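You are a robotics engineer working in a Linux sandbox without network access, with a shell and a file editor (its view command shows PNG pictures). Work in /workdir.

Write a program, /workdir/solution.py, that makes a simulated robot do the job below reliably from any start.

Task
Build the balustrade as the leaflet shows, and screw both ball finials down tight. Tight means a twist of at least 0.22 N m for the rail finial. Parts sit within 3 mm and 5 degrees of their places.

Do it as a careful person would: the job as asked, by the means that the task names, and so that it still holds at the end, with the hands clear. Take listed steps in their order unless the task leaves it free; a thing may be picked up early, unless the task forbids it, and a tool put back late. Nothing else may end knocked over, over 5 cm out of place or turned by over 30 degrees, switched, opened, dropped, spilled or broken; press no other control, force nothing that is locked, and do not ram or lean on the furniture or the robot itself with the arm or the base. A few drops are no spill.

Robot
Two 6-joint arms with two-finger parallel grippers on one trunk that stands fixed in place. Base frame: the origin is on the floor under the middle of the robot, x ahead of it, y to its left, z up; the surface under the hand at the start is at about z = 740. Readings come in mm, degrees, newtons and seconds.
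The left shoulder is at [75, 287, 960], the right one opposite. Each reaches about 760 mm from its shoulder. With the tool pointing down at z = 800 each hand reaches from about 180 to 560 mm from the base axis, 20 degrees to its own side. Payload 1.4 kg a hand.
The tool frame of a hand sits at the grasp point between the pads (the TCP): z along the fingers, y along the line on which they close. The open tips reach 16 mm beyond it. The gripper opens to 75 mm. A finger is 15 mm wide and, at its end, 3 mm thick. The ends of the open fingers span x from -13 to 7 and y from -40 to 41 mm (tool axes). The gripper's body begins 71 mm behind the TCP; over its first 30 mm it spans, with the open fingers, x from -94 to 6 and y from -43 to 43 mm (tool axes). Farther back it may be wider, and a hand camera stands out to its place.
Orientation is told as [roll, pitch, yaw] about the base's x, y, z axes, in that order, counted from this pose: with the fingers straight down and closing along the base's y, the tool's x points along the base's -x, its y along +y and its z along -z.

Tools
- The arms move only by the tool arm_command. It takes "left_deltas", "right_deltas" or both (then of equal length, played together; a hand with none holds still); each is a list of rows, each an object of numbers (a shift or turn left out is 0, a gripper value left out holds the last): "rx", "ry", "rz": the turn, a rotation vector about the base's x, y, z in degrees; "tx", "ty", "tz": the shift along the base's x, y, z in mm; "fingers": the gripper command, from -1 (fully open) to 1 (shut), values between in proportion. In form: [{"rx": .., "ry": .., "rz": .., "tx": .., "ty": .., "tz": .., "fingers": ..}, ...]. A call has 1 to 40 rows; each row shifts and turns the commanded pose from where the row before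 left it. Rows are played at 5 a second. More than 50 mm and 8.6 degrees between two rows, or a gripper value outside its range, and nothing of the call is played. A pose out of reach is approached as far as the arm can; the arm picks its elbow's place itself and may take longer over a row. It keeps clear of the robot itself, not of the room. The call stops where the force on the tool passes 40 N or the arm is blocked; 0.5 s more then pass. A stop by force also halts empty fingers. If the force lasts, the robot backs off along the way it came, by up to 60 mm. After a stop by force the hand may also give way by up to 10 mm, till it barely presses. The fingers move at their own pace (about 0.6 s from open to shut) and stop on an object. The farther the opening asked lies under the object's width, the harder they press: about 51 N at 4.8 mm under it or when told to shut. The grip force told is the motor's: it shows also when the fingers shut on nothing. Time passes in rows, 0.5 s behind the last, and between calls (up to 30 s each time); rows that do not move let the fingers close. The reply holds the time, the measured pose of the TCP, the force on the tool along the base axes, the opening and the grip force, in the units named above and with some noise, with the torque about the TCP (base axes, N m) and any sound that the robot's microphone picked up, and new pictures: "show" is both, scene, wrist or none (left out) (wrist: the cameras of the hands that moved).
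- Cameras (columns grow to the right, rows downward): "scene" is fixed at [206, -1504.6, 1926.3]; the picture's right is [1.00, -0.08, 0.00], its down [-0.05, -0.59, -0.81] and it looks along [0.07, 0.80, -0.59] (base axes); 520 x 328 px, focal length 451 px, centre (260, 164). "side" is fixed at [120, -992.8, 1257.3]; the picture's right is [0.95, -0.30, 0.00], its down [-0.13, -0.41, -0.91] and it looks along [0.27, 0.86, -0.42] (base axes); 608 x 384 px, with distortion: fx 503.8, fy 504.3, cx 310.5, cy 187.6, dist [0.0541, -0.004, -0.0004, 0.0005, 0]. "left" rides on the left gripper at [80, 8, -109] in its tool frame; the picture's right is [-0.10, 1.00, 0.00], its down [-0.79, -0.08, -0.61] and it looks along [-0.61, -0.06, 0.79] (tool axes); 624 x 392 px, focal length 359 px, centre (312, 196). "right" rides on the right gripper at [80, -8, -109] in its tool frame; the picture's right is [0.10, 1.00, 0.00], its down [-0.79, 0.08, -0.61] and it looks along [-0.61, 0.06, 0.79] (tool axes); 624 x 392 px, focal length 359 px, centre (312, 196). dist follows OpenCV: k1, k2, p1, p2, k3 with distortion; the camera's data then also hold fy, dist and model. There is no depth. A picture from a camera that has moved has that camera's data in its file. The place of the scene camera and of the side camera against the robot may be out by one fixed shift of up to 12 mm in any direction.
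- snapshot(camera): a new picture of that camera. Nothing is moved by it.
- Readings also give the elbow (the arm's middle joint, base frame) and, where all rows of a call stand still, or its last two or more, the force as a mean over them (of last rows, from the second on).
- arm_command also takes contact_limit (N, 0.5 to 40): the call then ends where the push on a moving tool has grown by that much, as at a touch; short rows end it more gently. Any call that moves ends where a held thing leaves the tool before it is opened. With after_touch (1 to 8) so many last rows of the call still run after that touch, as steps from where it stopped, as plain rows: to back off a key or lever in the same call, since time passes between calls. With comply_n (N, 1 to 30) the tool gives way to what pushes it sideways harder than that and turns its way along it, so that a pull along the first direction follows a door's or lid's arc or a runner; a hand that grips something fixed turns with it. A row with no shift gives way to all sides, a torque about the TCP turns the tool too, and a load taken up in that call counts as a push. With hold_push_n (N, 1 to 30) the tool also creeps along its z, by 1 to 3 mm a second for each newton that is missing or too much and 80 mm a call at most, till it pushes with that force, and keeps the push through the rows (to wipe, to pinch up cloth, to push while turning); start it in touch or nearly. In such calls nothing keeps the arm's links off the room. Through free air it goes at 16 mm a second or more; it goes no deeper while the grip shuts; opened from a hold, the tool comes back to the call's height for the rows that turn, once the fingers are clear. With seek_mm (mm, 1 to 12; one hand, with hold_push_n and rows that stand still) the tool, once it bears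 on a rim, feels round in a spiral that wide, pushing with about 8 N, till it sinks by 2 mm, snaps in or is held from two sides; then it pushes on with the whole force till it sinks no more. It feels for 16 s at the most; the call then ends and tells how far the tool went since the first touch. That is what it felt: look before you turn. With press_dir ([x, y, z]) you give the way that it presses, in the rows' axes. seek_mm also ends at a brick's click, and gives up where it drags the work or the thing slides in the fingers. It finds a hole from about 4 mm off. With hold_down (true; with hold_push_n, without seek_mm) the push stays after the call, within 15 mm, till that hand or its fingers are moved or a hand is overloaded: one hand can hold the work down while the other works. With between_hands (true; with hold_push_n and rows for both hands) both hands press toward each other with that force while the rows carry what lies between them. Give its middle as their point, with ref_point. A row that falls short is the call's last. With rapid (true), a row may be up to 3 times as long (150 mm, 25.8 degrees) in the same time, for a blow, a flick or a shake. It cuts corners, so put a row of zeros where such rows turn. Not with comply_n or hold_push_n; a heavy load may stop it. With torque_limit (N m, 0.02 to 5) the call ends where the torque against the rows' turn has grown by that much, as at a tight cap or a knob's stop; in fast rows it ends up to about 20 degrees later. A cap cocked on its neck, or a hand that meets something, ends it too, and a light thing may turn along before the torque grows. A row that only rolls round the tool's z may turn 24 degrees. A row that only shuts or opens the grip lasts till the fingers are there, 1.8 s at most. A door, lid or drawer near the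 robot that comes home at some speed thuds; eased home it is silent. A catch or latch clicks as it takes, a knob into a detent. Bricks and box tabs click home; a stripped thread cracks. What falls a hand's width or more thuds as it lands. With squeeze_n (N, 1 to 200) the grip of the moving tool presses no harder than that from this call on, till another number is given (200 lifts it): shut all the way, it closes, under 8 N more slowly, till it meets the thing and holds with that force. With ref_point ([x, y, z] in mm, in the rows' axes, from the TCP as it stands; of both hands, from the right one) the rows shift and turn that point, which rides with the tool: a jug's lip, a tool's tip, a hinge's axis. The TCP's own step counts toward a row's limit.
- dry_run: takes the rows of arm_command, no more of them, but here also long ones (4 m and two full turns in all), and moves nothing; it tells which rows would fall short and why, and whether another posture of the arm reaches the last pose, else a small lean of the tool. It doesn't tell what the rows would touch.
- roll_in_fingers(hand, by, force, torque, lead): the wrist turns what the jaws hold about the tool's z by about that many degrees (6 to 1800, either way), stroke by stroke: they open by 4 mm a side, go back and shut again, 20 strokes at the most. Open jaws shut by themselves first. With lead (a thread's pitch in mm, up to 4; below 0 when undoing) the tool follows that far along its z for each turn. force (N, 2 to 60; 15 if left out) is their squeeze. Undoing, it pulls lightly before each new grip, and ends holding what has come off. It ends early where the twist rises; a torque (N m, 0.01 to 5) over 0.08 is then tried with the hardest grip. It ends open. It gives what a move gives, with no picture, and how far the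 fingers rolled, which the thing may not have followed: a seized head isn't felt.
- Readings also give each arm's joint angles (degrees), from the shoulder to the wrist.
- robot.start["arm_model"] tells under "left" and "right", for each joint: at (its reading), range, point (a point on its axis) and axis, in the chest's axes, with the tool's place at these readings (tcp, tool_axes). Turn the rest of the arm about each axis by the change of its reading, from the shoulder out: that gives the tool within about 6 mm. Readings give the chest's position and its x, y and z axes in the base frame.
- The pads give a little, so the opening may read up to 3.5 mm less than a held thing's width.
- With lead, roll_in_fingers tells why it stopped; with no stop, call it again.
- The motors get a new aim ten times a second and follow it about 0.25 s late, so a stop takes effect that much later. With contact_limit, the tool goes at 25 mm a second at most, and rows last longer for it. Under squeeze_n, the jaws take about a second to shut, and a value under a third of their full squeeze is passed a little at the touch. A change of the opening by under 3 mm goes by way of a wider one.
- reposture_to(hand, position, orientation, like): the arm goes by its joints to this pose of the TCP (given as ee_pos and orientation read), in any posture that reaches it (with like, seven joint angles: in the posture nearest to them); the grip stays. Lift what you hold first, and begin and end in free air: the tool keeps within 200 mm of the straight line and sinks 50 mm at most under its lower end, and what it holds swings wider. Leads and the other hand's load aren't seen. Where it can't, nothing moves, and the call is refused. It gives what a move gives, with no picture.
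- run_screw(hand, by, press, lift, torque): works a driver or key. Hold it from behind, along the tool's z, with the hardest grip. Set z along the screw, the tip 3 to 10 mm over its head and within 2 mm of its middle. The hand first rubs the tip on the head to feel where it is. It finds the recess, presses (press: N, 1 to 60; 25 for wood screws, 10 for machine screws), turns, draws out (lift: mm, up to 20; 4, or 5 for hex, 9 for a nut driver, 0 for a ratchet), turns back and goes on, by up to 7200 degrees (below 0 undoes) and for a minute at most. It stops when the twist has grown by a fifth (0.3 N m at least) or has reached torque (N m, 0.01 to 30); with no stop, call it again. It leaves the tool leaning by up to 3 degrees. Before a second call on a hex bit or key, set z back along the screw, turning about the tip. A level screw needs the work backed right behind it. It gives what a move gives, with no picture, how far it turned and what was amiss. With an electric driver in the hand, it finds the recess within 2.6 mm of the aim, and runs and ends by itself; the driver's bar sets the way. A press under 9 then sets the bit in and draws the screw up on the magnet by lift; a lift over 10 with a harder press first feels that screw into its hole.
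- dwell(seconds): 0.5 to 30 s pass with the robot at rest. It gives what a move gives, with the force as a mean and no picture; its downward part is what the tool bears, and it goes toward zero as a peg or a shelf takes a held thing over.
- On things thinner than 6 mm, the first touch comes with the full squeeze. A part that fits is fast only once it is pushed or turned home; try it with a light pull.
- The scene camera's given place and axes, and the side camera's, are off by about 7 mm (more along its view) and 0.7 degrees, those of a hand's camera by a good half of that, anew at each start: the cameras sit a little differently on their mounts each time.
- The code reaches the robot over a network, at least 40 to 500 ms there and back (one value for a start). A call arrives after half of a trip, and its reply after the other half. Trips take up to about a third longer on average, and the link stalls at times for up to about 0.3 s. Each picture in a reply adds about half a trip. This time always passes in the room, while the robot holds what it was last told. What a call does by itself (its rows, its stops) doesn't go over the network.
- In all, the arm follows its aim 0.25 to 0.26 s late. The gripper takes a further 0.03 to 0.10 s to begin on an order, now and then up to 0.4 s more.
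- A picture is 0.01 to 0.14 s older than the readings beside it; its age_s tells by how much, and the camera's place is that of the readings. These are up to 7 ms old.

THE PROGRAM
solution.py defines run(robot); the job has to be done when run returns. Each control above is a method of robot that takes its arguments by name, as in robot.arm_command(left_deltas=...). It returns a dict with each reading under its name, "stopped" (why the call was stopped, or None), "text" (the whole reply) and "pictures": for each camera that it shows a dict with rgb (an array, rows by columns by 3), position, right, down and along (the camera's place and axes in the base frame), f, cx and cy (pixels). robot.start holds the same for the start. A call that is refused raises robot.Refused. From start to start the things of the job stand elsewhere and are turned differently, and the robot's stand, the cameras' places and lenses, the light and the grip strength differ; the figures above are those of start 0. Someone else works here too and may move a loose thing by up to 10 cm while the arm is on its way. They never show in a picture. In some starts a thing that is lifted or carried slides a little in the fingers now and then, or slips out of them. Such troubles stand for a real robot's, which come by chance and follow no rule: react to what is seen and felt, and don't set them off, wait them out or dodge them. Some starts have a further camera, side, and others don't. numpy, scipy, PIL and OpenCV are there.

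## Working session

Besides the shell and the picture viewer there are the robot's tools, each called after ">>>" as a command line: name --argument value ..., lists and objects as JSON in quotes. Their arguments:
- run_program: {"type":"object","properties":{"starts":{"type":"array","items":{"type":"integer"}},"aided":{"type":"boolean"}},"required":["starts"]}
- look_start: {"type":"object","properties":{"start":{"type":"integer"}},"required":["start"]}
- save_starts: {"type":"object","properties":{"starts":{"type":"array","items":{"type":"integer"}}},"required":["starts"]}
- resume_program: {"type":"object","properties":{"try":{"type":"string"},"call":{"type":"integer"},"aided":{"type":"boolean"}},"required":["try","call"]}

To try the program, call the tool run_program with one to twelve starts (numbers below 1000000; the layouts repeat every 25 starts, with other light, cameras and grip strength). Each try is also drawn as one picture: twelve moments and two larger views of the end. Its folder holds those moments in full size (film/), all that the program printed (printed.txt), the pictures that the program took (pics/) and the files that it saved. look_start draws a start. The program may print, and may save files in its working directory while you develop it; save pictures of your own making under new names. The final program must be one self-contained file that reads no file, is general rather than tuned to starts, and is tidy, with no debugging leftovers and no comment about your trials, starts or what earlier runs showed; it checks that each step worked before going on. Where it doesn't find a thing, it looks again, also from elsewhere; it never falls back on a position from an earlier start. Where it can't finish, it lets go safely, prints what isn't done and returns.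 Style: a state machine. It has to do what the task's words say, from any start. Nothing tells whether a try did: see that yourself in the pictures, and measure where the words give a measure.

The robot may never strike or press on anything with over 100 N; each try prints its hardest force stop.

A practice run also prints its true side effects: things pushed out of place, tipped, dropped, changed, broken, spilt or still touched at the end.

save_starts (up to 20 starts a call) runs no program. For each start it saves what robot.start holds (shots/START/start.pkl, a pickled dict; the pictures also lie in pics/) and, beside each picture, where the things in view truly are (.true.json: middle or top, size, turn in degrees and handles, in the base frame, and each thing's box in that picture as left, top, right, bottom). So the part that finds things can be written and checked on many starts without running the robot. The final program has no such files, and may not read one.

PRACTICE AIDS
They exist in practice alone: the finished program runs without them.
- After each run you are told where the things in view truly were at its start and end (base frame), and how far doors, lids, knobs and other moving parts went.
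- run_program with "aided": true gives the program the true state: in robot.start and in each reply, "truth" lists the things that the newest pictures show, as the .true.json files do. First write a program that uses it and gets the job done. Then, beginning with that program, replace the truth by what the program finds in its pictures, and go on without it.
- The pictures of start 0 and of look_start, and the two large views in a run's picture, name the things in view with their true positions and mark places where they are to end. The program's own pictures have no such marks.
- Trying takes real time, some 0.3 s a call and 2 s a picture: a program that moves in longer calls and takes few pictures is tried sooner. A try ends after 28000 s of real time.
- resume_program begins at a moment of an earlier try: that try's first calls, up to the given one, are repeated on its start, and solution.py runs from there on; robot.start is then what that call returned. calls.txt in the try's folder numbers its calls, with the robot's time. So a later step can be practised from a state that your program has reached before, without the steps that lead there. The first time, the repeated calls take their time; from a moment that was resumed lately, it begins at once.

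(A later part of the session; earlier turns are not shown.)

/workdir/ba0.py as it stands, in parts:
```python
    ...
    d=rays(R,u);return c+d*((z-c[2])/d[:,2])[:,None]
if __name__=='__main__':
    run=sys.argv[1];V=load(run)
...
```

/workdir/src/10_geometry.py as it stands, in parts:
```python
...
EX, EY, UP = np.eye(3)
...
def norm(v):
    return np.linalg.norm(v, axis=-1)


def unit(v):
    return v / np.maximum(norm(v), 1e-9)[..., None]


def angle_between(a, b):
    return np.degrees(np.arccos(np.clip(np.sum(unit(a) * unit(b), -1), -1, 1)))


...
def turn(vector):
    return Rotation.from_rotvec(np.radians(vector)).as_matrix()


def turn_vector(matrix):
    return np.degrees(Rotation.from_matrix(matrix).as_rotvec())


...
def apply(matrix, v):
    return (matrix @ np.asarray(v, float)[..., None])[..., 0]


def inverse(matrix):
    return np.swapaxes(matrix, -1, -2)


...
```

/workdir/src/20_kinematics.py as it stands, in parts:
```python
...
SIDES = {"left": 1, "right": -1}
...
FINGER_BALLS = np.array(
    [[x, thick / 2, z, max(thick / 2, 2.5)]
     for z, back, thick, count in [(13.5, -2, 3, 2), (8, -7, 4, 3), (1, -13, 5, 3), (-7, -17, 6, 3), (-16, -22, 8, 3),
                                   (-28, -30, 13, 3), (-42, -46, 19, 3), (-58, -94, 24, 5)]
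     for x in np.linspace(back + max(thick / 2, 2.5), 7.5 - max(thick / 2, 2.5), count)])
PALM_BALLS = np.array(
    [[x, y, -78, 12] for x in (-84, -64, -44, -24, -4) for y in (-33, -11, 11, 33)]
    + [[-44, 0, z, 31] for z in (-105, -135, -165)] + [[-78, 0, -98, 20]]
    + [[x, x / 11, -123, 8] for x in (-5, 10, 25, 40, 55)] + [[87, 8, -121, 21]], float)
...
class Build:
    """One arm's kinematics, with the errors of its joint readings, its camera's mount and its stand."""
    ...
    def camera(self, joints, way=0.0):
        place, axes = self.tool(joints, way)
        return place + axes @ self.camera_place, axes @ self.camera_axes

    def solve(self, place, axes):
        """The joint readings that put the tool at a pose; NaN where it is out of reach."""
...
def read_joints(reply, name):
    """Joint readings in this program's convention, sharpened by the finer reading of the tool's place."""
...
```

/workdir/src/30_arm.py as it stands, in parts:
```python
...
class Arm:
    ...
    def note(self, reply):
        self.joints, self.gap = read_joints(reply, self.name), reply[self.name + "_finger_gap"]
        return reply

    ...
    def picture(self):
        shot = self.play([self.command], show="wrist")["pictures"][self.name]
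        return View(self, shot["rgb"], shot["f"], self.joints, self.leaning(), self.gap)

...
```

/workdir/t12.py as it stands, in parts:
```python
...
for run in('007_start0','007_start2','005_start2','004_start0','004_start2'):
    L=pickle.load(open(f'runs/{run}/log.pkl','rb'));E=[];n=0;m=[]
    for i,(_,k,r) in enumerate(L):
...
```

```bash
mkdir -p /workdir/lab && cd /workdir && mkdir -p old && mv t[0-9]*.py ba?.py e[123].py dev_common.py tools.py old/ && cat > off.py <<'E'
"""offline helpers: load a run, SIFT on rectified views, bundle adjustment"""
import pickle,glob,json,sys,os,time
exec(open('/workdir/src/10_geometry.py').read()+open('/workdir/src/20_kinematics.py').read())
import scipy.sparse as sp
np.set_printoptions(precision=2,suppress=True,linewidth=170)
F=359.4;C=np.array([311.5,195.5]);K=np.array([[F,0,C[0]],[0,F,C[1]],[0,0,1]])
def load(run):
    files={h:sorted(glob.glob(f'{run}/pics/*_{h}.png'),key=lambda f:int(os.path.basename(f).split('_')[0])) for h in SIDES};V=[];cnt={h:0 for h in SIDES}
    for i,(n,k,r) in enumerate(pickle.load(open(run+'/log.pkl','rb'))):
        for h in SIDES:
            if n=='start' or h in r.get('pictures',{}):
                j=read_joints(r,h);f=files[h][cnt[h]];cnt[h]+=1
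                way=np.clip((k['cmd'][h]-j)/.5,-1,1) if 'cmd' in k else np.zeros(6)
                o='left' if h=='right' else 'right'
                V.append(dict(h=h,file=f,j=j,way=way,gap=r[h+'_finger_gap'],truth=r.get('truth'),call=i,oj=read_joints(r,o),ogap=r[o+'_finger_gap'],note=k.get('note'),focal=json.load(open(f[:-3]+'json'))['f']))
    return V
def poses(V,E):
    c=np.zeros((len(V),3));R=np.zeros((len(V),3,3))
    for a,h in enumerate(SIDES):
        I=[i for i,v in enumerate(V) if v['h']==h]
        c[I],R[I]=Build(SIDES[h],E[a]).camera(np.array([V[i]['j'] for i in I]),np.array([V[i]['way'] for i in I]))
    return c,R
def proj(c,R,X):
    d=(X-c)@R
    return d[...,:2]/d[...,2:]*F+C
def hand_mask(v,grow=14):
    f=FINGER_BALLS+[0,v['gap']/2,0,0];B=Build(SIDES[v['h']]);m=np.zeros((392,624),'B')
    for g in(f,f*[1,-1,1,1],PALM_BALLS[:20]):
        d=(g[:,:3]-B.camera_place)@B.camera_axes;u=d[:,:2]/d[:,2:]*F+C;r=g[:,3]/d[:,2]*F
        a=np.linspace(0,6.28,9)[:,None,None];P=(u+r[:,None]*np.concatenate([np.cos(a),np.sin(a)],2)).reshape(-1,2)
        cv2.fillConvexPoly(m,cv2.convexHull(P.astype('i')),1)
    return cv2.dilate(m,np.ones((2*grow+1,)*2))
SIFT=cv2.SIFT_create(1500,contrastThreshold=0.006,edgeThreshold=15)
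def features(v,c,R):
    g=cv2.imread(v['file'],0);ok=1-hand_mask(v)
    yy,xx=np.mgrid[4:392:8,4:624:8];d=np.stack([(xx-C[0])/F,(yy-C[1])/F,np.ones(xx.shape)],-1)@R.T
    t=(747-c[2])/np.minimum(d[...,2],-1e-3);P=c+d*t[...,None];good=(t*norm(d)<750)&(-d[...,2]/norm(d)>.3)&(ok[yy,xx]>0)&(P[...,0]>-100)&(P[...,0]<950)
    if good.sum()<30: return np.zeros((0,2)),np.zeros((0,128),'f'),np.zeros(0)
    S=float(np.clip(np.percentile(t[good],30)/F,.5,1.2));lo=P[good].min(0)[:2]-8;hi=P[good].max(0)[:2]+8;size=tuple(np.minimum((hi-lo)/S,1400).astype(int))
    H=K@R.T@(np.array([[S,0,lo[0]],[0,S,lo[1]],[0,0,747.]])-np.outer(c,[0,0,1]))
    w=cv2.warpPerspective(g,H,size,flags=cv2.WARP_INVERSE_MAP|cv2.INTER_CUBIC,borderMode=cv2.BORDER_REPLICATE)
    ok=ok*cv2.resize(good.astype('B'),(624,392),interpolation=cv2.INTER_NEAREST)
    m=cv2.erode(cv2.warpPerspective(ok*255,H,size,flags=cv2.WARP_INVERSE_MAP|cv2.INTER_NEAREST),np.ones((7,7)))
    yy,xx=np.mgrid[:size[1],:size[0]];m[(H[2,0]*xx+H[2,1]*yy+H[2,2])<30]=0
    k=[x for x in SIFT.detect(w,m) if x.size*S<14]
    for x in k: x.angle=0
    k=list({(x.pt,x.size):x for x in k}.values())
    if not k: return np.zeros((0,2)),np.zeros((0,128),'f'),np.zeros(0)
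    k,d=SIFT.compute(w,k);q=np.array([x.pt for x in k])-.25;u=np.c_[q,np.ones(len(q))]@H.T
    return u[:,:2]/u[:,2:],np.sqrt(d/d.sum(1,keepdims=True)).astype('f'),np.array([x.size*S for x in k])
def ground(c,R,u,z):
    d=apply(R,np.c_[(u-C)/F,np.ones(len(u))]);t=(z-c[...,2])/d[:,2];return c+d*t[:,None],d,t
def pair_matches(V,I,c,R):
    M=[];Q={i:ground(c[i],R[i],V[i]['u'],747)[0][:,:2] for i in I}
    for i in I:
        for j in I:
            if j>=i or min(len(Q[i]),len(Q[j]))<20: continue
            D=2-2*V[i]['d']@V[j]['d'].T;a=Q[i].astype('f');b=Q[j].astype('f')
            D[(a*a).sum(1)[:,None]+(b*b).sum(1)-2*a@b.T>110**2]=9
            k=D.argmin(1);r=np.arange(len(k));d1=D[r,k];mut=D.argmin(0)[k]==r;D[r,k]=9;ok=np.flatnonzero(mut&(d1<.6*D.min(1))&(d1<8))
            if len(ok)<14: continue
            H,inl=cv2.findHomography(Q[i][ok],Q[j][k[ok]],cv2.RANSAC,1.5)
            if H is None or inl.sum()<12: continue
            ok=ok[inl.ravel()>0];M.append(np.c_[np.full(len(ok),i),np.full(len(ok),j),V[i]['u'][ok],V[j]['u'][k[ok]]])
    return np.vstack(M)
def guided_matches(V,c,R,rad,rng=np.random.default_rng(0)):
    vi=np.concatenate([np.full(len(v['u']),i) for i,v in enumerate(V)]);U=np.vstack([v['u'] for v in V]);D=np.vstack([v['d'] for v in V]);sz=np.log(np.concatenate([v['s'] for v in V]))
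    A=ground(c[vi],R[vi],U,740)[0][:,:2].astype('f');B=ground(c[vi],R[vi],U,755)[0][:,:2].astype('f');M=[]
    for P in(A,B):
        cell=np.floor(P/40).astype(int);key=cell[:,0]*1000+cell[:,1];tree=cKDTree(P)
        for k in np.unique(key):
            a=np.flatnonzero(key==k);b=np.array(tree.query_ball_point((cell[a[0]]+.5)*40,20+rad,p=np.inf))
            if len(b)<2: continue
            pa,pb=P[a]-P[a[0]],P[b]-P[a[0]]
            s=D[a]@D[b].T;i,j=np.nonzero((s>.91)&((pa*pa).sum(1)[:,None]+(pb*pb).sum(1)-2*pa@pb.T<rad**2));i,j=a[i],b[j]
            ok=(vi[i]>vi[j])&(abs(sz[i]-sz[j])<.35);M.append(i[ok]*10**6+j[ok])
    M=np.unique(np.concatenate(M));i,j=M//10**6,M%10**6
    n=np.bincount(np.r_[vi[i],vi[j]],minlength=len(V));keep=rng.random(len(i))<1500/np.minimum(n[vi[i]],n[vi[j]]);i,j=i[keep],j[keep]
    return np.c_[vi[i],vi[j],U[i],U[j]]
def skew(v):
    S=np.zeros(v.shape+(3,));S[...,0,1]=-v[...,2];S[...,0,2]=v[...,1];S[...,1,2]=-v[...,0];return S-np.swapaxes(S,-1,-2)
def adjust(V,M,E,slack,sig,anchors=None,free=(1.,.2),weight=.15,planes=(740.,755.)):
    """E (2,24) build errors; slack (N,6) mm / degrees; anchors rows: view,u,v,X,Y,Z,sigma px"""
    N=len(V);i,j=M[:,0].astype(int),M[:,1].astype(int);hand=np.array([v['h']=='right' for v in V])*1
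    def full(E):
        c,R=poses(V,E);return c+slack[:,:3],turn(slack[:,3:])@R
    for sg in sig:
        c,R=full(E);G=np.zeros((N,6,48))
        for p in range(24):
            e=E.copy();e[:,p]+=1e-3;c2,R2=full(e);G[np.arange(N),:,hand*24+p]=np.c_[c2-c,turn_vector(R2@inverse(R))]/1e-3
        res=[ground(c[i],R[i],M[:,2:4],z)[0]-ground(c[j],R[j],M[:,4:6],z)[0] for z in planes];z=np.array(planes)[np.argmin([norm(r) for r in res],0)]
        Js=[];P=[];var=0
        for k,u in((i,M[:,2:4]),(j,M[:,4:6])):
            X,d,t=ground(c[k],R[k],u,z);Pj=np.eye(3)[:2]-(d[:,:2]/d[:,2:])[:,:,None]*UP
            Js.append(np.concatenate([Pj,-Pj@skew(X-c[k])*np.pi/180],2));P.append(X[:,:2]);var=var+(.45*t/F*norm(d)/abs(d[:,2]))**2
        r=P[0]-P[1];s=np.sqrt(var);w=np.sqrt(weight)/s/(1+(norm(r)/np.hypot(2*s,sg))**2)
        rows=np.broadcast_to(np.arange(2*len(r)).reshape(-1,2,1),(len(r),2,12));cols=np.broadcast_to(np.c_[i[:,None]*6+np.arange(6),j[:,None]*6+np.arange(6)][:,None],rows.shape)
        A=sp.csr_matrix(((np.concatenate([Js[0],-Js[1]],2)*w[:,None,None]).ravel(),(rows.ravel(),cols.ravel())),(2*len(r),6*N))
        H=(A.T@A).toarray();g=A.T@(r*w[:,None]).ravel();ar=None
        if anchors is not None and len(anchors):
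            k=anchors[:,0].astype(int);X=anchors[:,3:6];d=apply(inverse(R[k]),X-c[k]);ar=d[:,:2]/d[:,2:]*F+C-anchors[:,1:3]
            Jd=np.zeros((len(k),2,3));Jd[:,0,0]=Jd[:,1,1]=F/d[:,2];Jd[:,:,2]=-F*d[:,:2]/d[:,2:]**2;JX=Jd@inverse(R[k]);J=np.concatenate([-JX,JX@skew(X-c[k])*np.pi/180],2)
            wa=1/anchors[:,6]/np.sqrt(1+(norm(ar)/np.hypot(1.5*anchors[:,6],2*sg))**2)
            for kk,Jk,rk,wk in zip(k,J,ar,wa): H[6*kk:6*kk+6,6*kk:6*kk+6]+=wk*wk*Jk.T@Jk;g[6*kk:6*kk+6]+=wk*wk*Jk.T@rk
        T=np.hstack([np.eye(6*N),G.reshape(6*N,48)]);pr=1/np.r_[np.tile(np.repeat(free,3),N),Build.SPREAD,Build.SPREAD]**2
        H=T.T@H@T+np.diag(pr);dx=-np.linalg.solve(H,T.T@g+pr*np.r_[slack.ravel(),(E-Build.USUAL).ravel()])
        slack=slack+dx[:6*N].reshape(N,6);E=E+dx[6*N:].reshape(2,24)
    inl=norm(r)<3*s
    return E,slack,dict(n=np.bincount(np.r_[i[inl],j[inl]],minlength=N),med=np.median((norm(r)/s)[inl]),inl=inl,z=z,P=P[0],ar=ar,pose=full(E))
if __name__=='__main__':
  for run in sys.argv[1:]:
    t0=time.time();V=load(run);E=np.array([Build.USUAL]*2);slack=np.zeros((len(V),6));c,R=poses(V,E)
    I=[i for h in SIDES for i in [i for i,v in enumerate(V) if v['h']==h][:10]]
    for i in I: V[i]['u'],V[i]['d'],V[i]['s']=features(V[i],c[i],R[i])
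    M=pair_matches(V,I,c,R)
    E,slack,o=adjust(V,M,E,slack,[40,30,20,10,10,5],planes=(747.,),weight=.01)
    E,slack,o=adjust(V,M,E,slack,[5,4,3,3,2,2,1,1,.5,.5])
    c,R=o['pose']
    for i,v in enumerate(V): v['u'],v['d'],v['s']=features(v,c[i],R[i])
    M=guided_matches(V,c,R,9);E,slack,o=adjust(V,M,E,slack,[5,4,3,2,1.5,1,.5,.3])
    M=guided_matches(V,*o['pose'],2.5);E,slack,o=adjust(V,M,E,slack,[1,.5,.3,.2,.2])
    for v in V: del v['u'],v['d'],v['s']
    pickle.dump(dict(V=V,M=M.astype('f'),E=E,slack=slack,o=o),open('/workdir/lab/'+os.path.basename(run)+'.ba','wb'))
    print(run,len(V),len(M),'inl %.2f med %.2f board %.2f'%(o['inl'].mean(),o['med'],(o['z']>750).mean()),'weak',(o['n']<40).sum(),'slack',slack[o['n']>100].std(0),'t %.0f'%(time.time()-t0),flush=True)
E
OPENBLAS_NUM_THREADS=1 python3 off.py runs/010_start2 & OPENBLAS_NUM_THREADS=1 python3 off.py runs/009_start0; wait; python3 - <<'E'
from off import *
for r in('010_start2','009_start0'):
    d=pickle.load(open(f'lab/{r}.ba','rb'));print(d['E']);print(d['o']['n']);print({v['focal'] for v in d['V']})
E
```

```text
runs/010_start2 92 13393 inl 0.96 med 0.88 board 0.24 weak 12 slack [0.66 0.59 0.46 0.11 0.12 0.15] t 31
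runs/009_start0 92 12134 inl 0.91 med 1.04 board 0.30 weak 13 slack [0.83 0.68 0.51 0.13 0.13 0.2 ] t 32
[[ -0.02   1.18  -0.35  -1.26   0.39   3.57   7.88   1.55  -0.17  -0.23   0.34  -0.29  -0.02  -0.42  -6.52  -0.28  -1.04  -0.     0.    -0.03   0.15   0.65   0.86
    0.  ]
 [ -0.14   0.51   0.2    0.17  -0.5    0.59  -1.35   2.71   9.45   0.14   0.01  -0.35   0.02   0.42 -10.     0.11  -0.74  -0.     0.     0.04   0.11   0.66   0.91
    0.  ]]
[606 621 356 513 558 586 512 326 146  60 331 272 331 497 312  12 169 191  84  66 270 343 210 174  99 253 510   6  43   0 425   0   1 258  83 170 355 394   7 368 410  44
 166 213  68 101 127 211 833 503 647 883 280 520 114 383  75 205 397 315  43  36 301 513 313 309 201 495 346 558   0 347   2 184 464 172 219 240 450 233 617 354 288  10
  25 341   2 252 328 288 418 298]
{359.4}
[[ 0.58 -0.51  0.17  6.39  0.63 -0.13 -2.07  0.14  8.22 -0.4  -0.02 -0.03  0.1  -1.27 -5.95 -0.88 -0.28  0.01  0.    0.04  0.07  0.45  0.72  0.  ]
 [ 0.46  0.4   0.76 -0.68  0.81  2.73 -1.78  2.12  0.52  0.05  0.42 -0.21 -0.1   1.27 -9.05  0.08 -0.18  0.01  0.    0.05  0.16  0.47  0.93  0.  ]]
[249 229 459 398 427 326 539 325 369 167 291  74  39 148 121 402  27 105 288 147 148 335   0  43 109 215  89 177  35 167 208 137  12 181  56 469 419 476 237 219   4 130
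 134  91 294 226 293 208 388 413 391 495 267 211 197 367   0 362 263 141  28   0 286   6 351 170   7 631 330 365 660 121 313  28 174 120  52  60 267 309  57 462 609 489
 366 147 307  20 487 218 306 565]
{359.4}
```

```bash
cd /workdir; cat > t.py <<'E'
from off import *
ims=[]
for r in sys.argv[1:]:
    d=pickle.load(open(f'lab/{r}.ba','rb'));M=d['M'];c,R=d['o']['pose'];i,j=M[:,0].astype(int),M[:,1].astype(int)
    a,b=[ground(c[i],R[i],M[:,2:4],z)[0]-ground(c[j],R[j],M[:,4:6],z)[0] for z in(740,755)]
    z=740-15*(a*(b-a)).sum(1)/((b-a)**2).sum(1);ok=norm(b-a)>4
    print(np.histogram(z[ok],np.arange(721,775,2))[0])
    im=np.full((700,450,3),255,'B')
    for p,zz in zip(d['o']['P'][ok],z[ok]): cv2.circle(im,(int(p[0]/2),int(350-p[1]/2)),1,(255,0,0) if abs(zz-740)<3 else (0,0,255) if abs(zz-755)<3 else (0,200,0),-1)
    ims.append(im)
cv2.imwrite('v/a.png',np.hstack(ims))
E
python3 t.py 010_start2 009_start0
```

```text
[   0    0    0    0    2    9   72  280 1291 5827 1297  215   71   47  148  312  800  666  218   81   13    4    0    0    0    0]
[   0    0    0    0    5   16   76  288 1138 3815 1239  317   94   42  133  306  679  620  300  152   44   21    3    0    0    0]
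```

View /workdir/v/a.png

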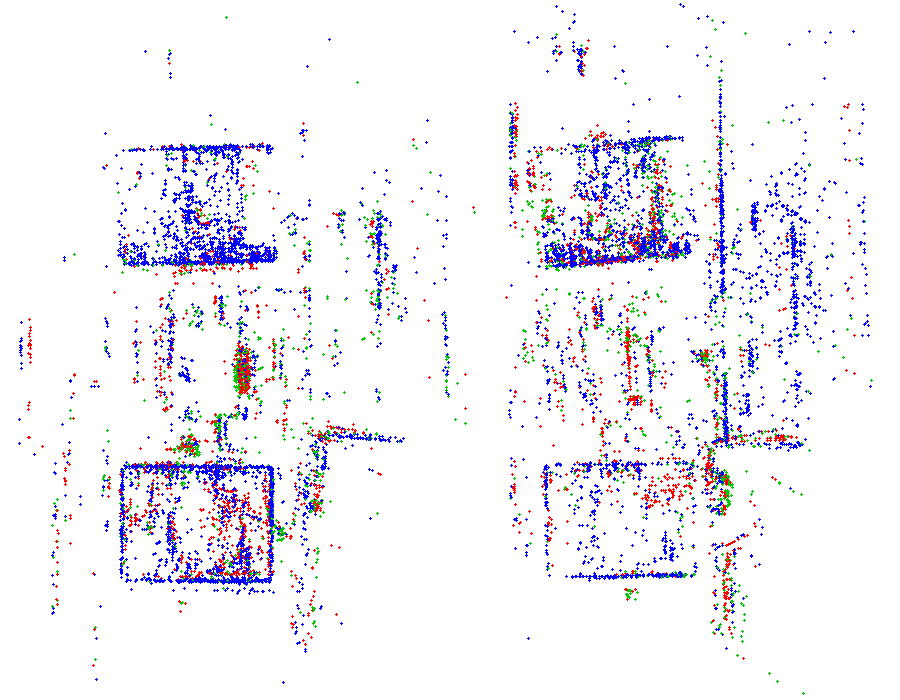

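```bash
cd /workdir; python3 - <<'E'
s=open('off.py').read()
s=s.replace("g=cv2.imread(v['file'],0);ok=1-hand_mask(v)","g=np.log(cv2.imread(v['file']).astype('f').mean(2)+8);g=np.clip(128+420*(g-cv2.GaussianBlur(g,(0,0),14)),0,255).astype('B');ok=1-hand_mask(v)")
s=s.replace("SIFT=cv2.SIFT_create(1500,contrastThreshold=0.006,edgeThreshold=15)","SIFT=cv2.SIFT_create(0,contrastThreshold=0.012,edgeThreshold=12)")
s=s.replace("k=[x for x in SIFT.detect(w,m) if x.size*S<14]","k=[x for x in SIFT.detect(w,m) if 2.2<x.size and x.size*S<14];k=sorted(k,key=lambda x:-x.response)[:2500]")
s=s.replace("weight=.15,planes=(740.,755.)):","weight=.15,planes=(740.,755.),zsig=.3):")
s=s.replace("""        r=P[0]-P[1];s=np.sqrt(var);""","""        dz=ground(c[i],R[i],M[:,2:4],z+1)[0][:,:2]-ground(c[j],R[j],M[:,4:6],z+1)[0][:,:2]-P[0]+P[1];n=unit(dz)
        W=np.eye(2)-(1-np.sqrt(var/(var+(zsig*norm(dz))**2)))[:,None,None]*n[:,:,None]*n[:,None,:];Js=[W@J for J in Js]
        r=apply(W,P[0]-P[1]);s=np.sqrt(var);""")
s=s.replace("(s>.91)","(s>thr)").replace("def guided_matches(V,c,R,rad,","def guided_matches(V,c,R,rad,thr=.91,")
s=s.replace("""    E,slack,o=adjust(V,M,E,slack,[40,30,20,10,10,5],planes=(747.,),weight=.01)
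    E,slack,o=adjust(V,M,E,slack,[5,4,3,3,2,2,1,1,.5,.5])""","""    E,slack,o=adjust(V,M,E,slack,[40,30,20,10,10,5],planes=(747.,),weight=.01,zsig=10)
    E,slack,o=adjust(V,M,E,slack,[4,3,2,1,.5],planes=(747.,),zsig=60)""")
s=s.replace("""    M=guided_matches(V,c,R,9);E,slack,o=adjust(V,M,E,slack,[5,4,3,2,1.5,1,.5,.3])
    M=guided_matches(V,*o['pose'],2.5);E,slack,o=adjust(V,M,E,slack,[1,.5,.3,.2,.2])""","""    M=guided_matches(V,c,R,12,.92);E,slack,o=adjust(V,M,E,slack,[5,4,3,2,1.5,1,.5,.3],planes=(747.,),zsig=150)
    if 'FREE' not in os.environ:
        E,slack,o=adjust(V,M,E,slack,[1,1,.5],zsig=3)
        M=guided_matches(V,*o['pose'],2.5,.88);E,slack,o=adjust(V,M,E,slack,[1,.5,.3,.2,.2])""")
open('off.py','w').write(s)
E
export FREE=1 OPENBLAS_NUM_THREADS=1; python3 off.py runs/010_start2 & python3 off.py runs/009_start0; wait; sed -i 's/    ims.append(im)/    ims.append(im);print(d["E"])/' t.py; python3 t.py 010_start2 009_start0
```

```text
runs/010_start2 92 62139 inl 0.83 med 0.48 board 0.00 weak 3 slack [0.39 0.45 0.35 0.07 0.08 0.14] t 39
runs/009_start0 92 60685 inl 0.80 med 0.57 board 0.00 weak 2 slack [0.85 0.83 0.7  0.11 0.12 0.15] t 41
[ 204  264  567 1365 3764 5827 5054 3322 3072 2107 1796 1380 1301 1519 3731 7523 6090 3272 1325  835  678  594  334  223  177  187]
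[[ 0.6  -0.37  0.25 -0.26  0.34  3.64  5.55  0.98 -3.92 -0.02  0.41 -0.18 -6.15 -0.34  2.07 -0.13  0.47  0.01  0.    0.05  0.08  0.4   0.64  0.  ]
 [ 0.98  0.02 -0.02  0.88 -0.51  0.55 -2.25  2.82  7.44  0.16  0.02 -0.35  6.15  0.34  0.8   0.13  0.2   0.02  0.    0.05  0.1   0.38  0.64  0.  ]]
[ 112  158  292  499 1052 2537 5409 6486 5194 3406 2376 1917 1842 2431 3102 2879 2162 2225 3547 2859 1225  642  418  328  315  220]
[[  0.3    0.45  -0.51   7.07   0.52   0.1   -4.81  -0.81   8.17  -0.21  -0.06   0.01  10.56  -1.49   1.59   0.47   0.24   0.01   0.     0.04   0.04   0.52   0.66
    0.  ]
 [ -0.15   0.05   0.49   0.34   0.91   2.95  -0.56   1.15   0.15   0.     0.53  -0.05 -10.56   1.49   0.32   0.6    0.11  -0.     0.     0.04   0.03   0.35   0.91
    0.  ]]
```

```bash
cd /workdir; python3 - <<'E'
s=open('off.py').read()
a=s.index("        Js=[];P=[];var=0");b=s.index("        rows=np.broadcast_to(np.arange(2*len(r))")
s=s[:a]+'''        var=0
        for k,u in((i,M[:,2:4]),(j,M[:,4:6])): X,d,t=ground(c[k],R[k],u,z);var=var+(.45*t/F*norm(d)/abs(d[:,2]))**2
        r=np.choose((z==planes[-1])[:,None]*(len(planes)-1),[x[:,:2] for x in res])
        dz=(ground(c[i],R[i],M[:,2:4],z+1)[0]-ground(c[j],R[j],M[:,4:6],z+1)[0])[:,:2]-r;n=unit(dz)
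        zs=z+np.clip(-(r*dz).sum(1)/((dz*dz).sum(1)+var/zsig**2),-40,40);Js=[];P=[]
        W=np.eye(2)-(1-np.sqrt(var/(var+(zsig*norm(dz))**2)))[:,None,None]*n[:,:,None]*n[:,None,:]
        for k,u in((i,M[:,2:4]),(j,M[:,4:6])):
            X,d,t=ground(c[k],R[k],u,zs);Pj=np.eye(3)[:2]-(d[:,:2]/d[:,2:])[:,:,None]*UP
            Js.append(W@np.concatenate([Pj,-Pj@skew(X-c[k])*np.pi/180],2));P.append(X[:,:2])
        r=apply(W,r);s=np.sqrt(var);w=np.sqrt(weight)/s/(1+(norm(r)/np.hypot(2*s,sg))**2)
'''+s[b:]
open('off.py','w').write(s)
E
export FREE=1 OPENBLAS_NUM_THREADS=1; python3 off.py runs/010_start2 & python3 off.py runs/009_start0; wait; python3 t.py 010_start2 009_start0
```

```text
runs/010_start2 92 62580 inl 0.82 med 0.50 board 0.00 weak 4 slack [0.41 0.43 0.38 0.07 0.08 0.14] t 39
runs/009_start0 92 60968 inl 0.79 med 0.57 board 0.00 weak 2 slack [0.86 0.8  0.68 0.11 0.12 0.15] t 41
[ 867 2147 4001 4980 4072 2532 2376 2366 1961 1736 1527 1555 3100 4752 4463 4756 4040 1728 1016  675  557  278  241  184  196  203]
[[-0.59 -0.25  0.14 -0.16  0.32  3.61  5.65  1.05 -3.96 -0.03  0.41 -0.19 -0.06 -0.23  4.87  0.09  1.09 -0.01  0.    0.05  0.07  0.4   0.62  0.  ]
 [-0.22 -0.1   0.01  0.91 -0.5   0.55 -2.27  2.81  7.25  0.15  0.02 -0.34  0.06  0.23  1.14  0.34  0.82 -0.01  0.    0.05  0.11  0.36  0.63  0.  ]]
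[ 249  504 1275 3108 5124 6190 4822 2750 2003 1826 1650 1523 1499 2462 2773 2718 3559 3208 2875 1403  695  478  366  284  215  172]
[[ 2.25  0.41 -0.46  7.08  0.51  0.1  -4.93 -0.79  8.1  -0.2  -0.06  0.01  0.46 -1.27  1.47  0.13  0.83  0.05  0.    0.04  0.04  0.53  0.68  0.  ]
 [ 1.77  0.08  0.38  0.44  0.94  2.97 -0.83  1.18  0.15  0.04  0.53 -0.06 -0.46  1.27  3.2   0.3   0.72  0.04  0.    0.04  0.03  0.35  0.95  0.  ]]
```

```bash
cd /workdir; cat > t.py <<'E'
from off import *
ims=[]
for r in sys.argv[1:]:
    d=pickle.load(open(f'lab/{r}.ba','rb'));M=d['M'];c,R=d['o']['pose'];i,j=M[:,0].astype(int),M[:,1].astype(int)
    a,b=[ground(c[i],R[i],M[:,2:4],z)[0]-ground(c[j],R[j],M[:,4:6],z)[0] for z in(740,755)]
    z=740-15*(a*(b-a)).sum(1)/((b-a)**2).sum(1);ok=(norm(b-a)>6)&d['o']['inl']
    print(np.histogram(z[ok],np.arange(721,775,2))[0]);print(d['E'])
    im=np.full((700,450,3),255,'B');col=cv2.applyColorMap(np.clip((z[ok]-720)*5.5,0,255).astype('B')[None],cv2.COLORMAP_JET)[0]
    for p,zz in zip(d['o']['P'][ok],col): cv2.circle(im,(int(p[0]/2),int(350-p[1]/2)),1,zz.tolist(),-1)
    ims.append(im)
cv2.imwrite('v/a.png',np.hstack(ims))
E
python3 t.py 010_start2 009_start0 >/dev/null; python3 -c "
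import json
for h in('left','right'):
    print([(t['name'],t['box']) for t in json.load(open(f'/workdir/shots/2/pics/000_{h}.true.json'))['things'] if 'box' in t])"
```

```text
[('balustrade base', [0, 204, 77, 299]), ('plain baluster', [225, 245, 228, 260]), ('plain baluster', [62, 249, 133, 365]), ('baluster cup', [117, 167, 159, 207]), ('baluster sleeve', [0, 92, 44, 136])]
[('balustrade base', [253, 170, 524, 361]), ('post foot cover', [548, 271, 590, 300]), ('post foot cover', [482, 129, 535, 174]), ('plain baluster', [598, 258, 624, 292]), ('baluster sleeve', [605, 279, 624, 308]), ('baluster bead', [245, 100, 285, 141]), ('slim urn', [138, 89, 194, 149]), ('top rail', [278, 27, 624, 112]), ('finial collar', [386, 106, 422, 142]), ('finial collar', [304, 107, 338, 143]), ('rail finial', [9, 0, 76, 43])]
```

View /workdir/v/a.png

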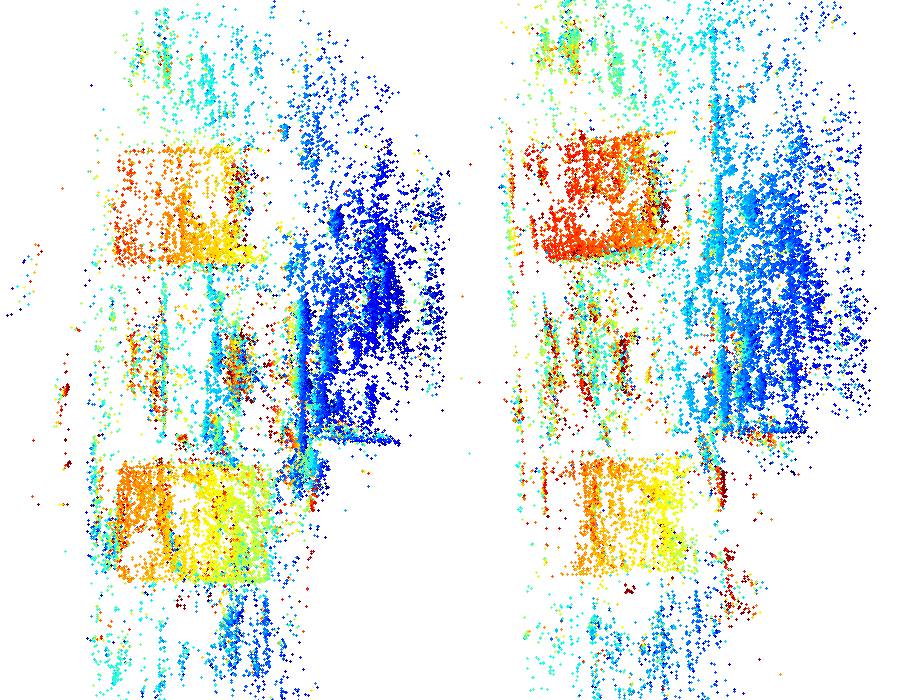

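```bash
cd /workdir; python3 - <<'E'
s=open('off.py').read()
s=s.replace("planes=(740.,755.),zsig=.3):","planes=(740.,755.),zsig=.3,fixed=None):")
s=s.replace("z=np.array(planes)[np.argmin([norm(r) for r in res],0)]","z=np.array(planes)[np.argmin([norm(r) for r in res],0) if fixed is None else fixed]")
s=s.replace("if __name__=='__main__':",'''def two_planes(M,o,rng=np.random.default_rng(0)):
    c,R=o['pose'];i,j=M[:,0].astype(int),M[:,1].astype(int)
    a,b=[ground(c[i],R[i],M[:,2:4],z)[0]-ground(c[j],R[j],M[:,4:6],z)[0] for z in(740,755)]
    z=740-15*(a*(b-a)).sum(1)/((b-a)**2).sum(1);ok=np.flatnonzero((norm(b-a)>6)&o['inl']);k=rng.choice(ok,5000);best=0;P=o['P']-[400,0]
    for sx in np.arange(-.06,.06,.002):
        for sy in np.arange(-.04,.04,.002):
            h=np.convolve(np.histogram(z[k]-P[k]@[sx,sy],np.arange(710,790))[0],[1,2,1],'same');sc=np.sqrt(h[:-15]*h[15:])
            if sc.max()>best: best=sc.max();fit=sx,sy,710.5+sc.argmax()
    e=z-P@fit[:2]-fit[2];ok=ok[np.minimum(abs(e[ok]),abs(e[ok]-15))<2.5]
    return M[ok],(e[ok]>7.5)*1
if __name__=='__main__':''')
s=s.replace("        E,slack,o=adjust(V,M,E,slack,[1,1,.5],zsig=3)\n","        M2,fx=two_planes(M,o);E,slack,o=adjust(V,M2,E,slack,[30,10,3,1],zsig=1,fixed=fx);E,slack,o=adjust(V,M,E,slack,[2,1,1,.5],zsig=1)\n")
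open('off.py','w').write(s)
E
export OPENBLAS_NUM_THREADS=1; unset FREE; python3 off.py runs/010_start2 & python3 off.py runs/009_start0; wait; python3 t.py 010_start2 009_start0
(python3 off.py runs/010_start{1,3,4,5,6,7,8,9,10,11,12} > lab/a.txt 2>&1 &) ; (python3 off.py runs/011_start* > lab/b.txt 2>&1 &)
```

```text
runs/010_start2 92 69475 inl 0.98 med 0.71 board 0.42 weak 3 slack [0.37 0.48 0.32 0.07 0.08 0.14] t 40
runs/009_start0 92 65494 inl 0.97 med 0.79 board 0.36 weak 2 slack [0.82 0.82 0.66 0.1  0.12 0.14] t 45
[    0     0     0     0     0     0    15   322  4344 25715  4850   456    29     0    72   678 11719 11323   650    79     1     0     0     0     0     0]
[[-0.58 -0.13  0.21 -0.39  0.35  3.6   5.86  1.14 -3.51 -0.02  0.4  -0.2  -0.08 -0.13 -1.38 -0.09 -0.7  -0.01  0.    0.04  0.07  0.44  0.67  0.  ]
 [-0.25 -0.01  0.03  0.83 -0.49  0.56 -2.01  2.79  7.59  0.16  0.02 -0.34  0.08  0.13 -3.67  0.07 -0.97 -0.01  0.    0.05  0.1   0.39  0.63  0.  ]]
[    0     0     0     0     0     0    10   340  4623 26106  5127   387    14     0    53   549  8254  8143   451    44     0     0     0     0     0     0]
[[ 2.35  0.46 -0.22  6.61  0.52  0.12 -4.8  -0.67  8.08 -0.23 -0.07 -0.01  0.4  -1.35 -4.59 -0.15 -0.8   0.05  0.    0.03  0.07  0.51  0.74  0.  ]
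 [ 1.89  0.19  0.34  0.29  0.91  2.94 -0.67  1.22  0.77  0.04  0.51 -0.07 -0.4   1.35 -0.92 -0.05 -0.96  0.04  0.    0.04  0.03  0.4   0.95  0.  ]]
```

```bash
cd /workdir; cat > prof.py <<'E'
from off import *
def world(V):
    Kn=[]
    for v in V:
        for t in v['truth']:
            if not any(u['name']==t['name'] and norm(np.array(u['centre'])-t['centre'])<15 for u in Kn): Kn.append(t)
    return Kn
if __name__=='__main__':
    D=[pickle.load(open(f,'rb')) for f in glob.glob('lab/*.ba')];rows=[]
    for name in sys.argv[1:]:
        cand=[]
        for d in D:
            c,R=d['o']['pose']
            for t in world(d['V']):
                if name not in t['name'] or t['tilt']>2: continue
                p=np.array(t['centre'])
                for i,v in enumerate(d['V']):
                    q=(p-c[i])@R[i];u=proj(c[i],R[i],p);m=35*F/norm(q)
                    if q[2]<50 or not(m<u[0]<624-m and m<u[1]<392-m) or hand_mask(v,20)[int(u[1]),int(u[0])] or d['o']['n'][i]<100: continue
                    el=90-angle_between(c[i]-p,UP);cand.append((el+norm(q)*.22,el,norm(q),v['file'],c[i],R[i],p))
        cand.sort(key=lambda x:x[0]);ims=[]
        for _,el,r,f,c,R,p in cand[:4]:
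            a=unit(np.cross(UP,c-p));S=4.5;n=320;H=K@R.T@np.c_[a/S,-UP/S,p-c-a*n/2/S+UP*n/2/S]
            im=cv2.warpPerspective(cv2.imread(f),H,(n,n),flags=cv2.WARP_INVERSE_MAP|cv2.INTER_CUBIC);im=(255*(im/255)**.7).astype('B')
            for k in range(-35,36,5):
                x=int(n/2+k*S)
                for y in range(-35,36,5): cv2.circle(im,(x,int(n/2+y*S)),1,(255,0,255) if k and y else (0,255,0),-1)
            cv2.putText(im,'%s el%.0f r%.0f'%(name,el,r),(2,12),0,.45,(255,255,0));ims.append(im)
        rows.append(np.hstack(ims))
    cv2.imwrite('v/a.png',np.vstack(rows))
E
sleep 420; cat lab/a.txt lab/b.txt; python3 prof.py urn bead 'rail finial'
```

```text
runs/010_start1 92 79552 inl 0.99 med 0.43 board 0.42 weak 4 slack [0.42 0.38 0.25 0.07 0.07 0.15] t 41
runs/010_start3 92 78246 inl 0.99 med 0.43 board 0.27 weak 7 slack [0.31 0.35 0.26 0.07 0.07 0.13] t 39
runs/010_start4 92 78229 inl 0.99 med 0.64 board 0.41 weak 6 slack [0.39 0.41 0.28 0.08 0.07 0.13] t 45
runs/010_start5 92 72305 inl 0.99 med 0.60 board 0.42 weak 8 slack [0.32 0.47 0.3  0.07 0.08 0.14] t 38
runs/010_start6 92 71194 inl 0.99 med 0.60 board 0.49 weak 4 slack [0.37 0.32 0.32 0.08 0.09 0.12] t 38
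runs/010_start7 92 75357 inl 0.99 med 0.49 board 0.47 weak 5 slack [0.34 0.36 0.31 0.07 0.08 0.12] t 42
runs/010_start8 92 73233 inl 1.00 med 0.42 board 0.41 weak 8 slack [0.27 0.38 0.22 0.07 0.06 0.13] t 39
runs/010_start9 92 78289 inl 0.99 med 0.65 board 0.28 weak 3 slack [0.4  0.53 0.29 0.08 0.08 0.14] t 42
runs/010_start10 92 74841 inl 0.99 med 0.58 board 0.40 weak 3 slack [0.34 0.48 0.3  0.07 0.07 0.13] t 40
runs/010_start11 92 70272 inl 0.99 med 0.55 board 0.42 weak 7 slack [0.35 0.43 0.27 0.07 0.07 0.13] t 41
runs/010_start12 92 69025 inl 1.00 med 0.58 board 0.31 weak 8 slack [0.29 0.41 0.22 0.07 0.07 0.13] t 39
runs/011_start13 92 75972 inl 0.99 med 0.67 board 0.40 weak 4 slack [0.62 0.53 0.4  0.11 0.09 0.15] t 41
runs/011_start14 92 78855 inl 0.99 med 0.54 board 0.49 weak 4 slack [0.42 0.39 0.22 0.08 0.07 0.15] t 39
runs/011_start15 92 76356 inl 0.99 med 0.62 board 0.43 weak 3 slack [0.39 0.43 0.29 0.08 0.08 0.14] t 46
runs/011_start16 92 61921 inl 0.99 med 0.62 board 0.39 weak 7 slack [0.43 0.46 0.25 0.07 0.08 0.14] t 36
runs/011_start17 92 78483 inl 1.00 med 0.54 board 0.40 weak 3 slack [0.39 0.39 0.23 0.06 0.07 0.16] t 40
runs/011_start18 92 75861 inl 0.99 med 0.66 board 0.39 weak 3 slack [0.38 0.44 0.28 0.07 0.08 0.12] t 41
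runs/011_start19 92 77931 inl 1.00 med 0.44 board 0.51 weak 3 slack [0.37 0.46 0.32 0.06 0.07 0.14] t 45
runs/011_start20 92 78401 inl 0.99 med 0.61 board 0.50 weak 2 slack [0.33 0.43 0.27 0.06 0.08 0.15] t 43
runs/011_start21 92 72803 inl 0.98 med 0.65 board 0.42 weak 4 slack [0.45 0.56 0.42 0.07 0.09 0.15] t 42
runs/011_start22 92 79203 inl 0.98 med 0.57 board 0.43 weak 4 slack [0.4  0.48 0.29 0.07 0.07 0.13] t 43
runs/011_start23 92 75993 inl 0.98 med 0.76 board 0.38 weak 3 slack [0.42 0.35 0.29 0.07 0.07 0.13] t 46
```

View /workdir/v/a.png

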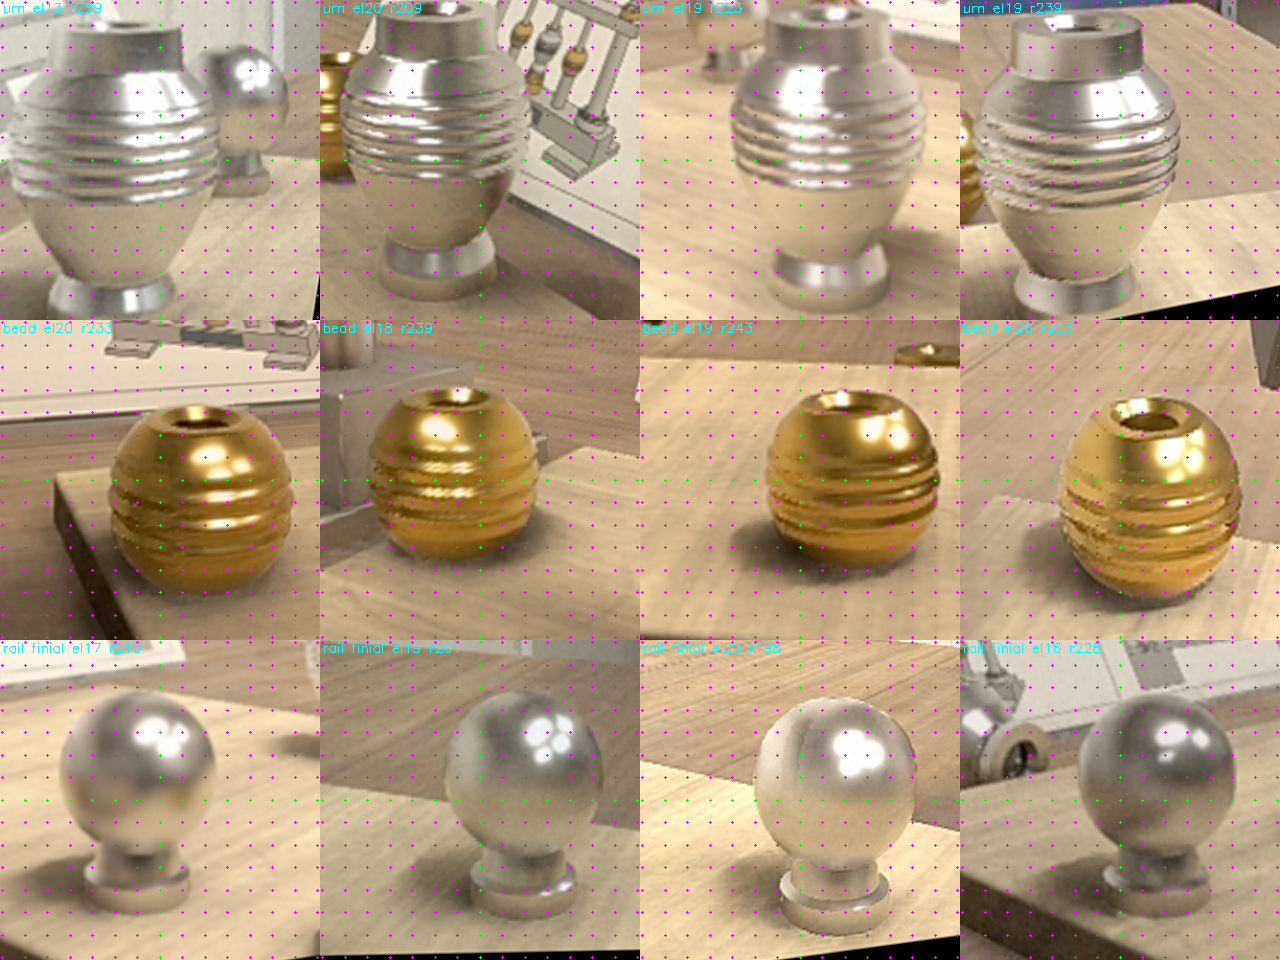

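```bash
cd /workdir; cat lab/b.txt | tail -1; python3 prof.py cup collar cover
```

```text
runs/011_start24 92 76011 inl 0.99 med 0.48 board 0.25 weak 6 slack [0.39 0.38 0.26 0.08 0.08 0.14] t 44
```

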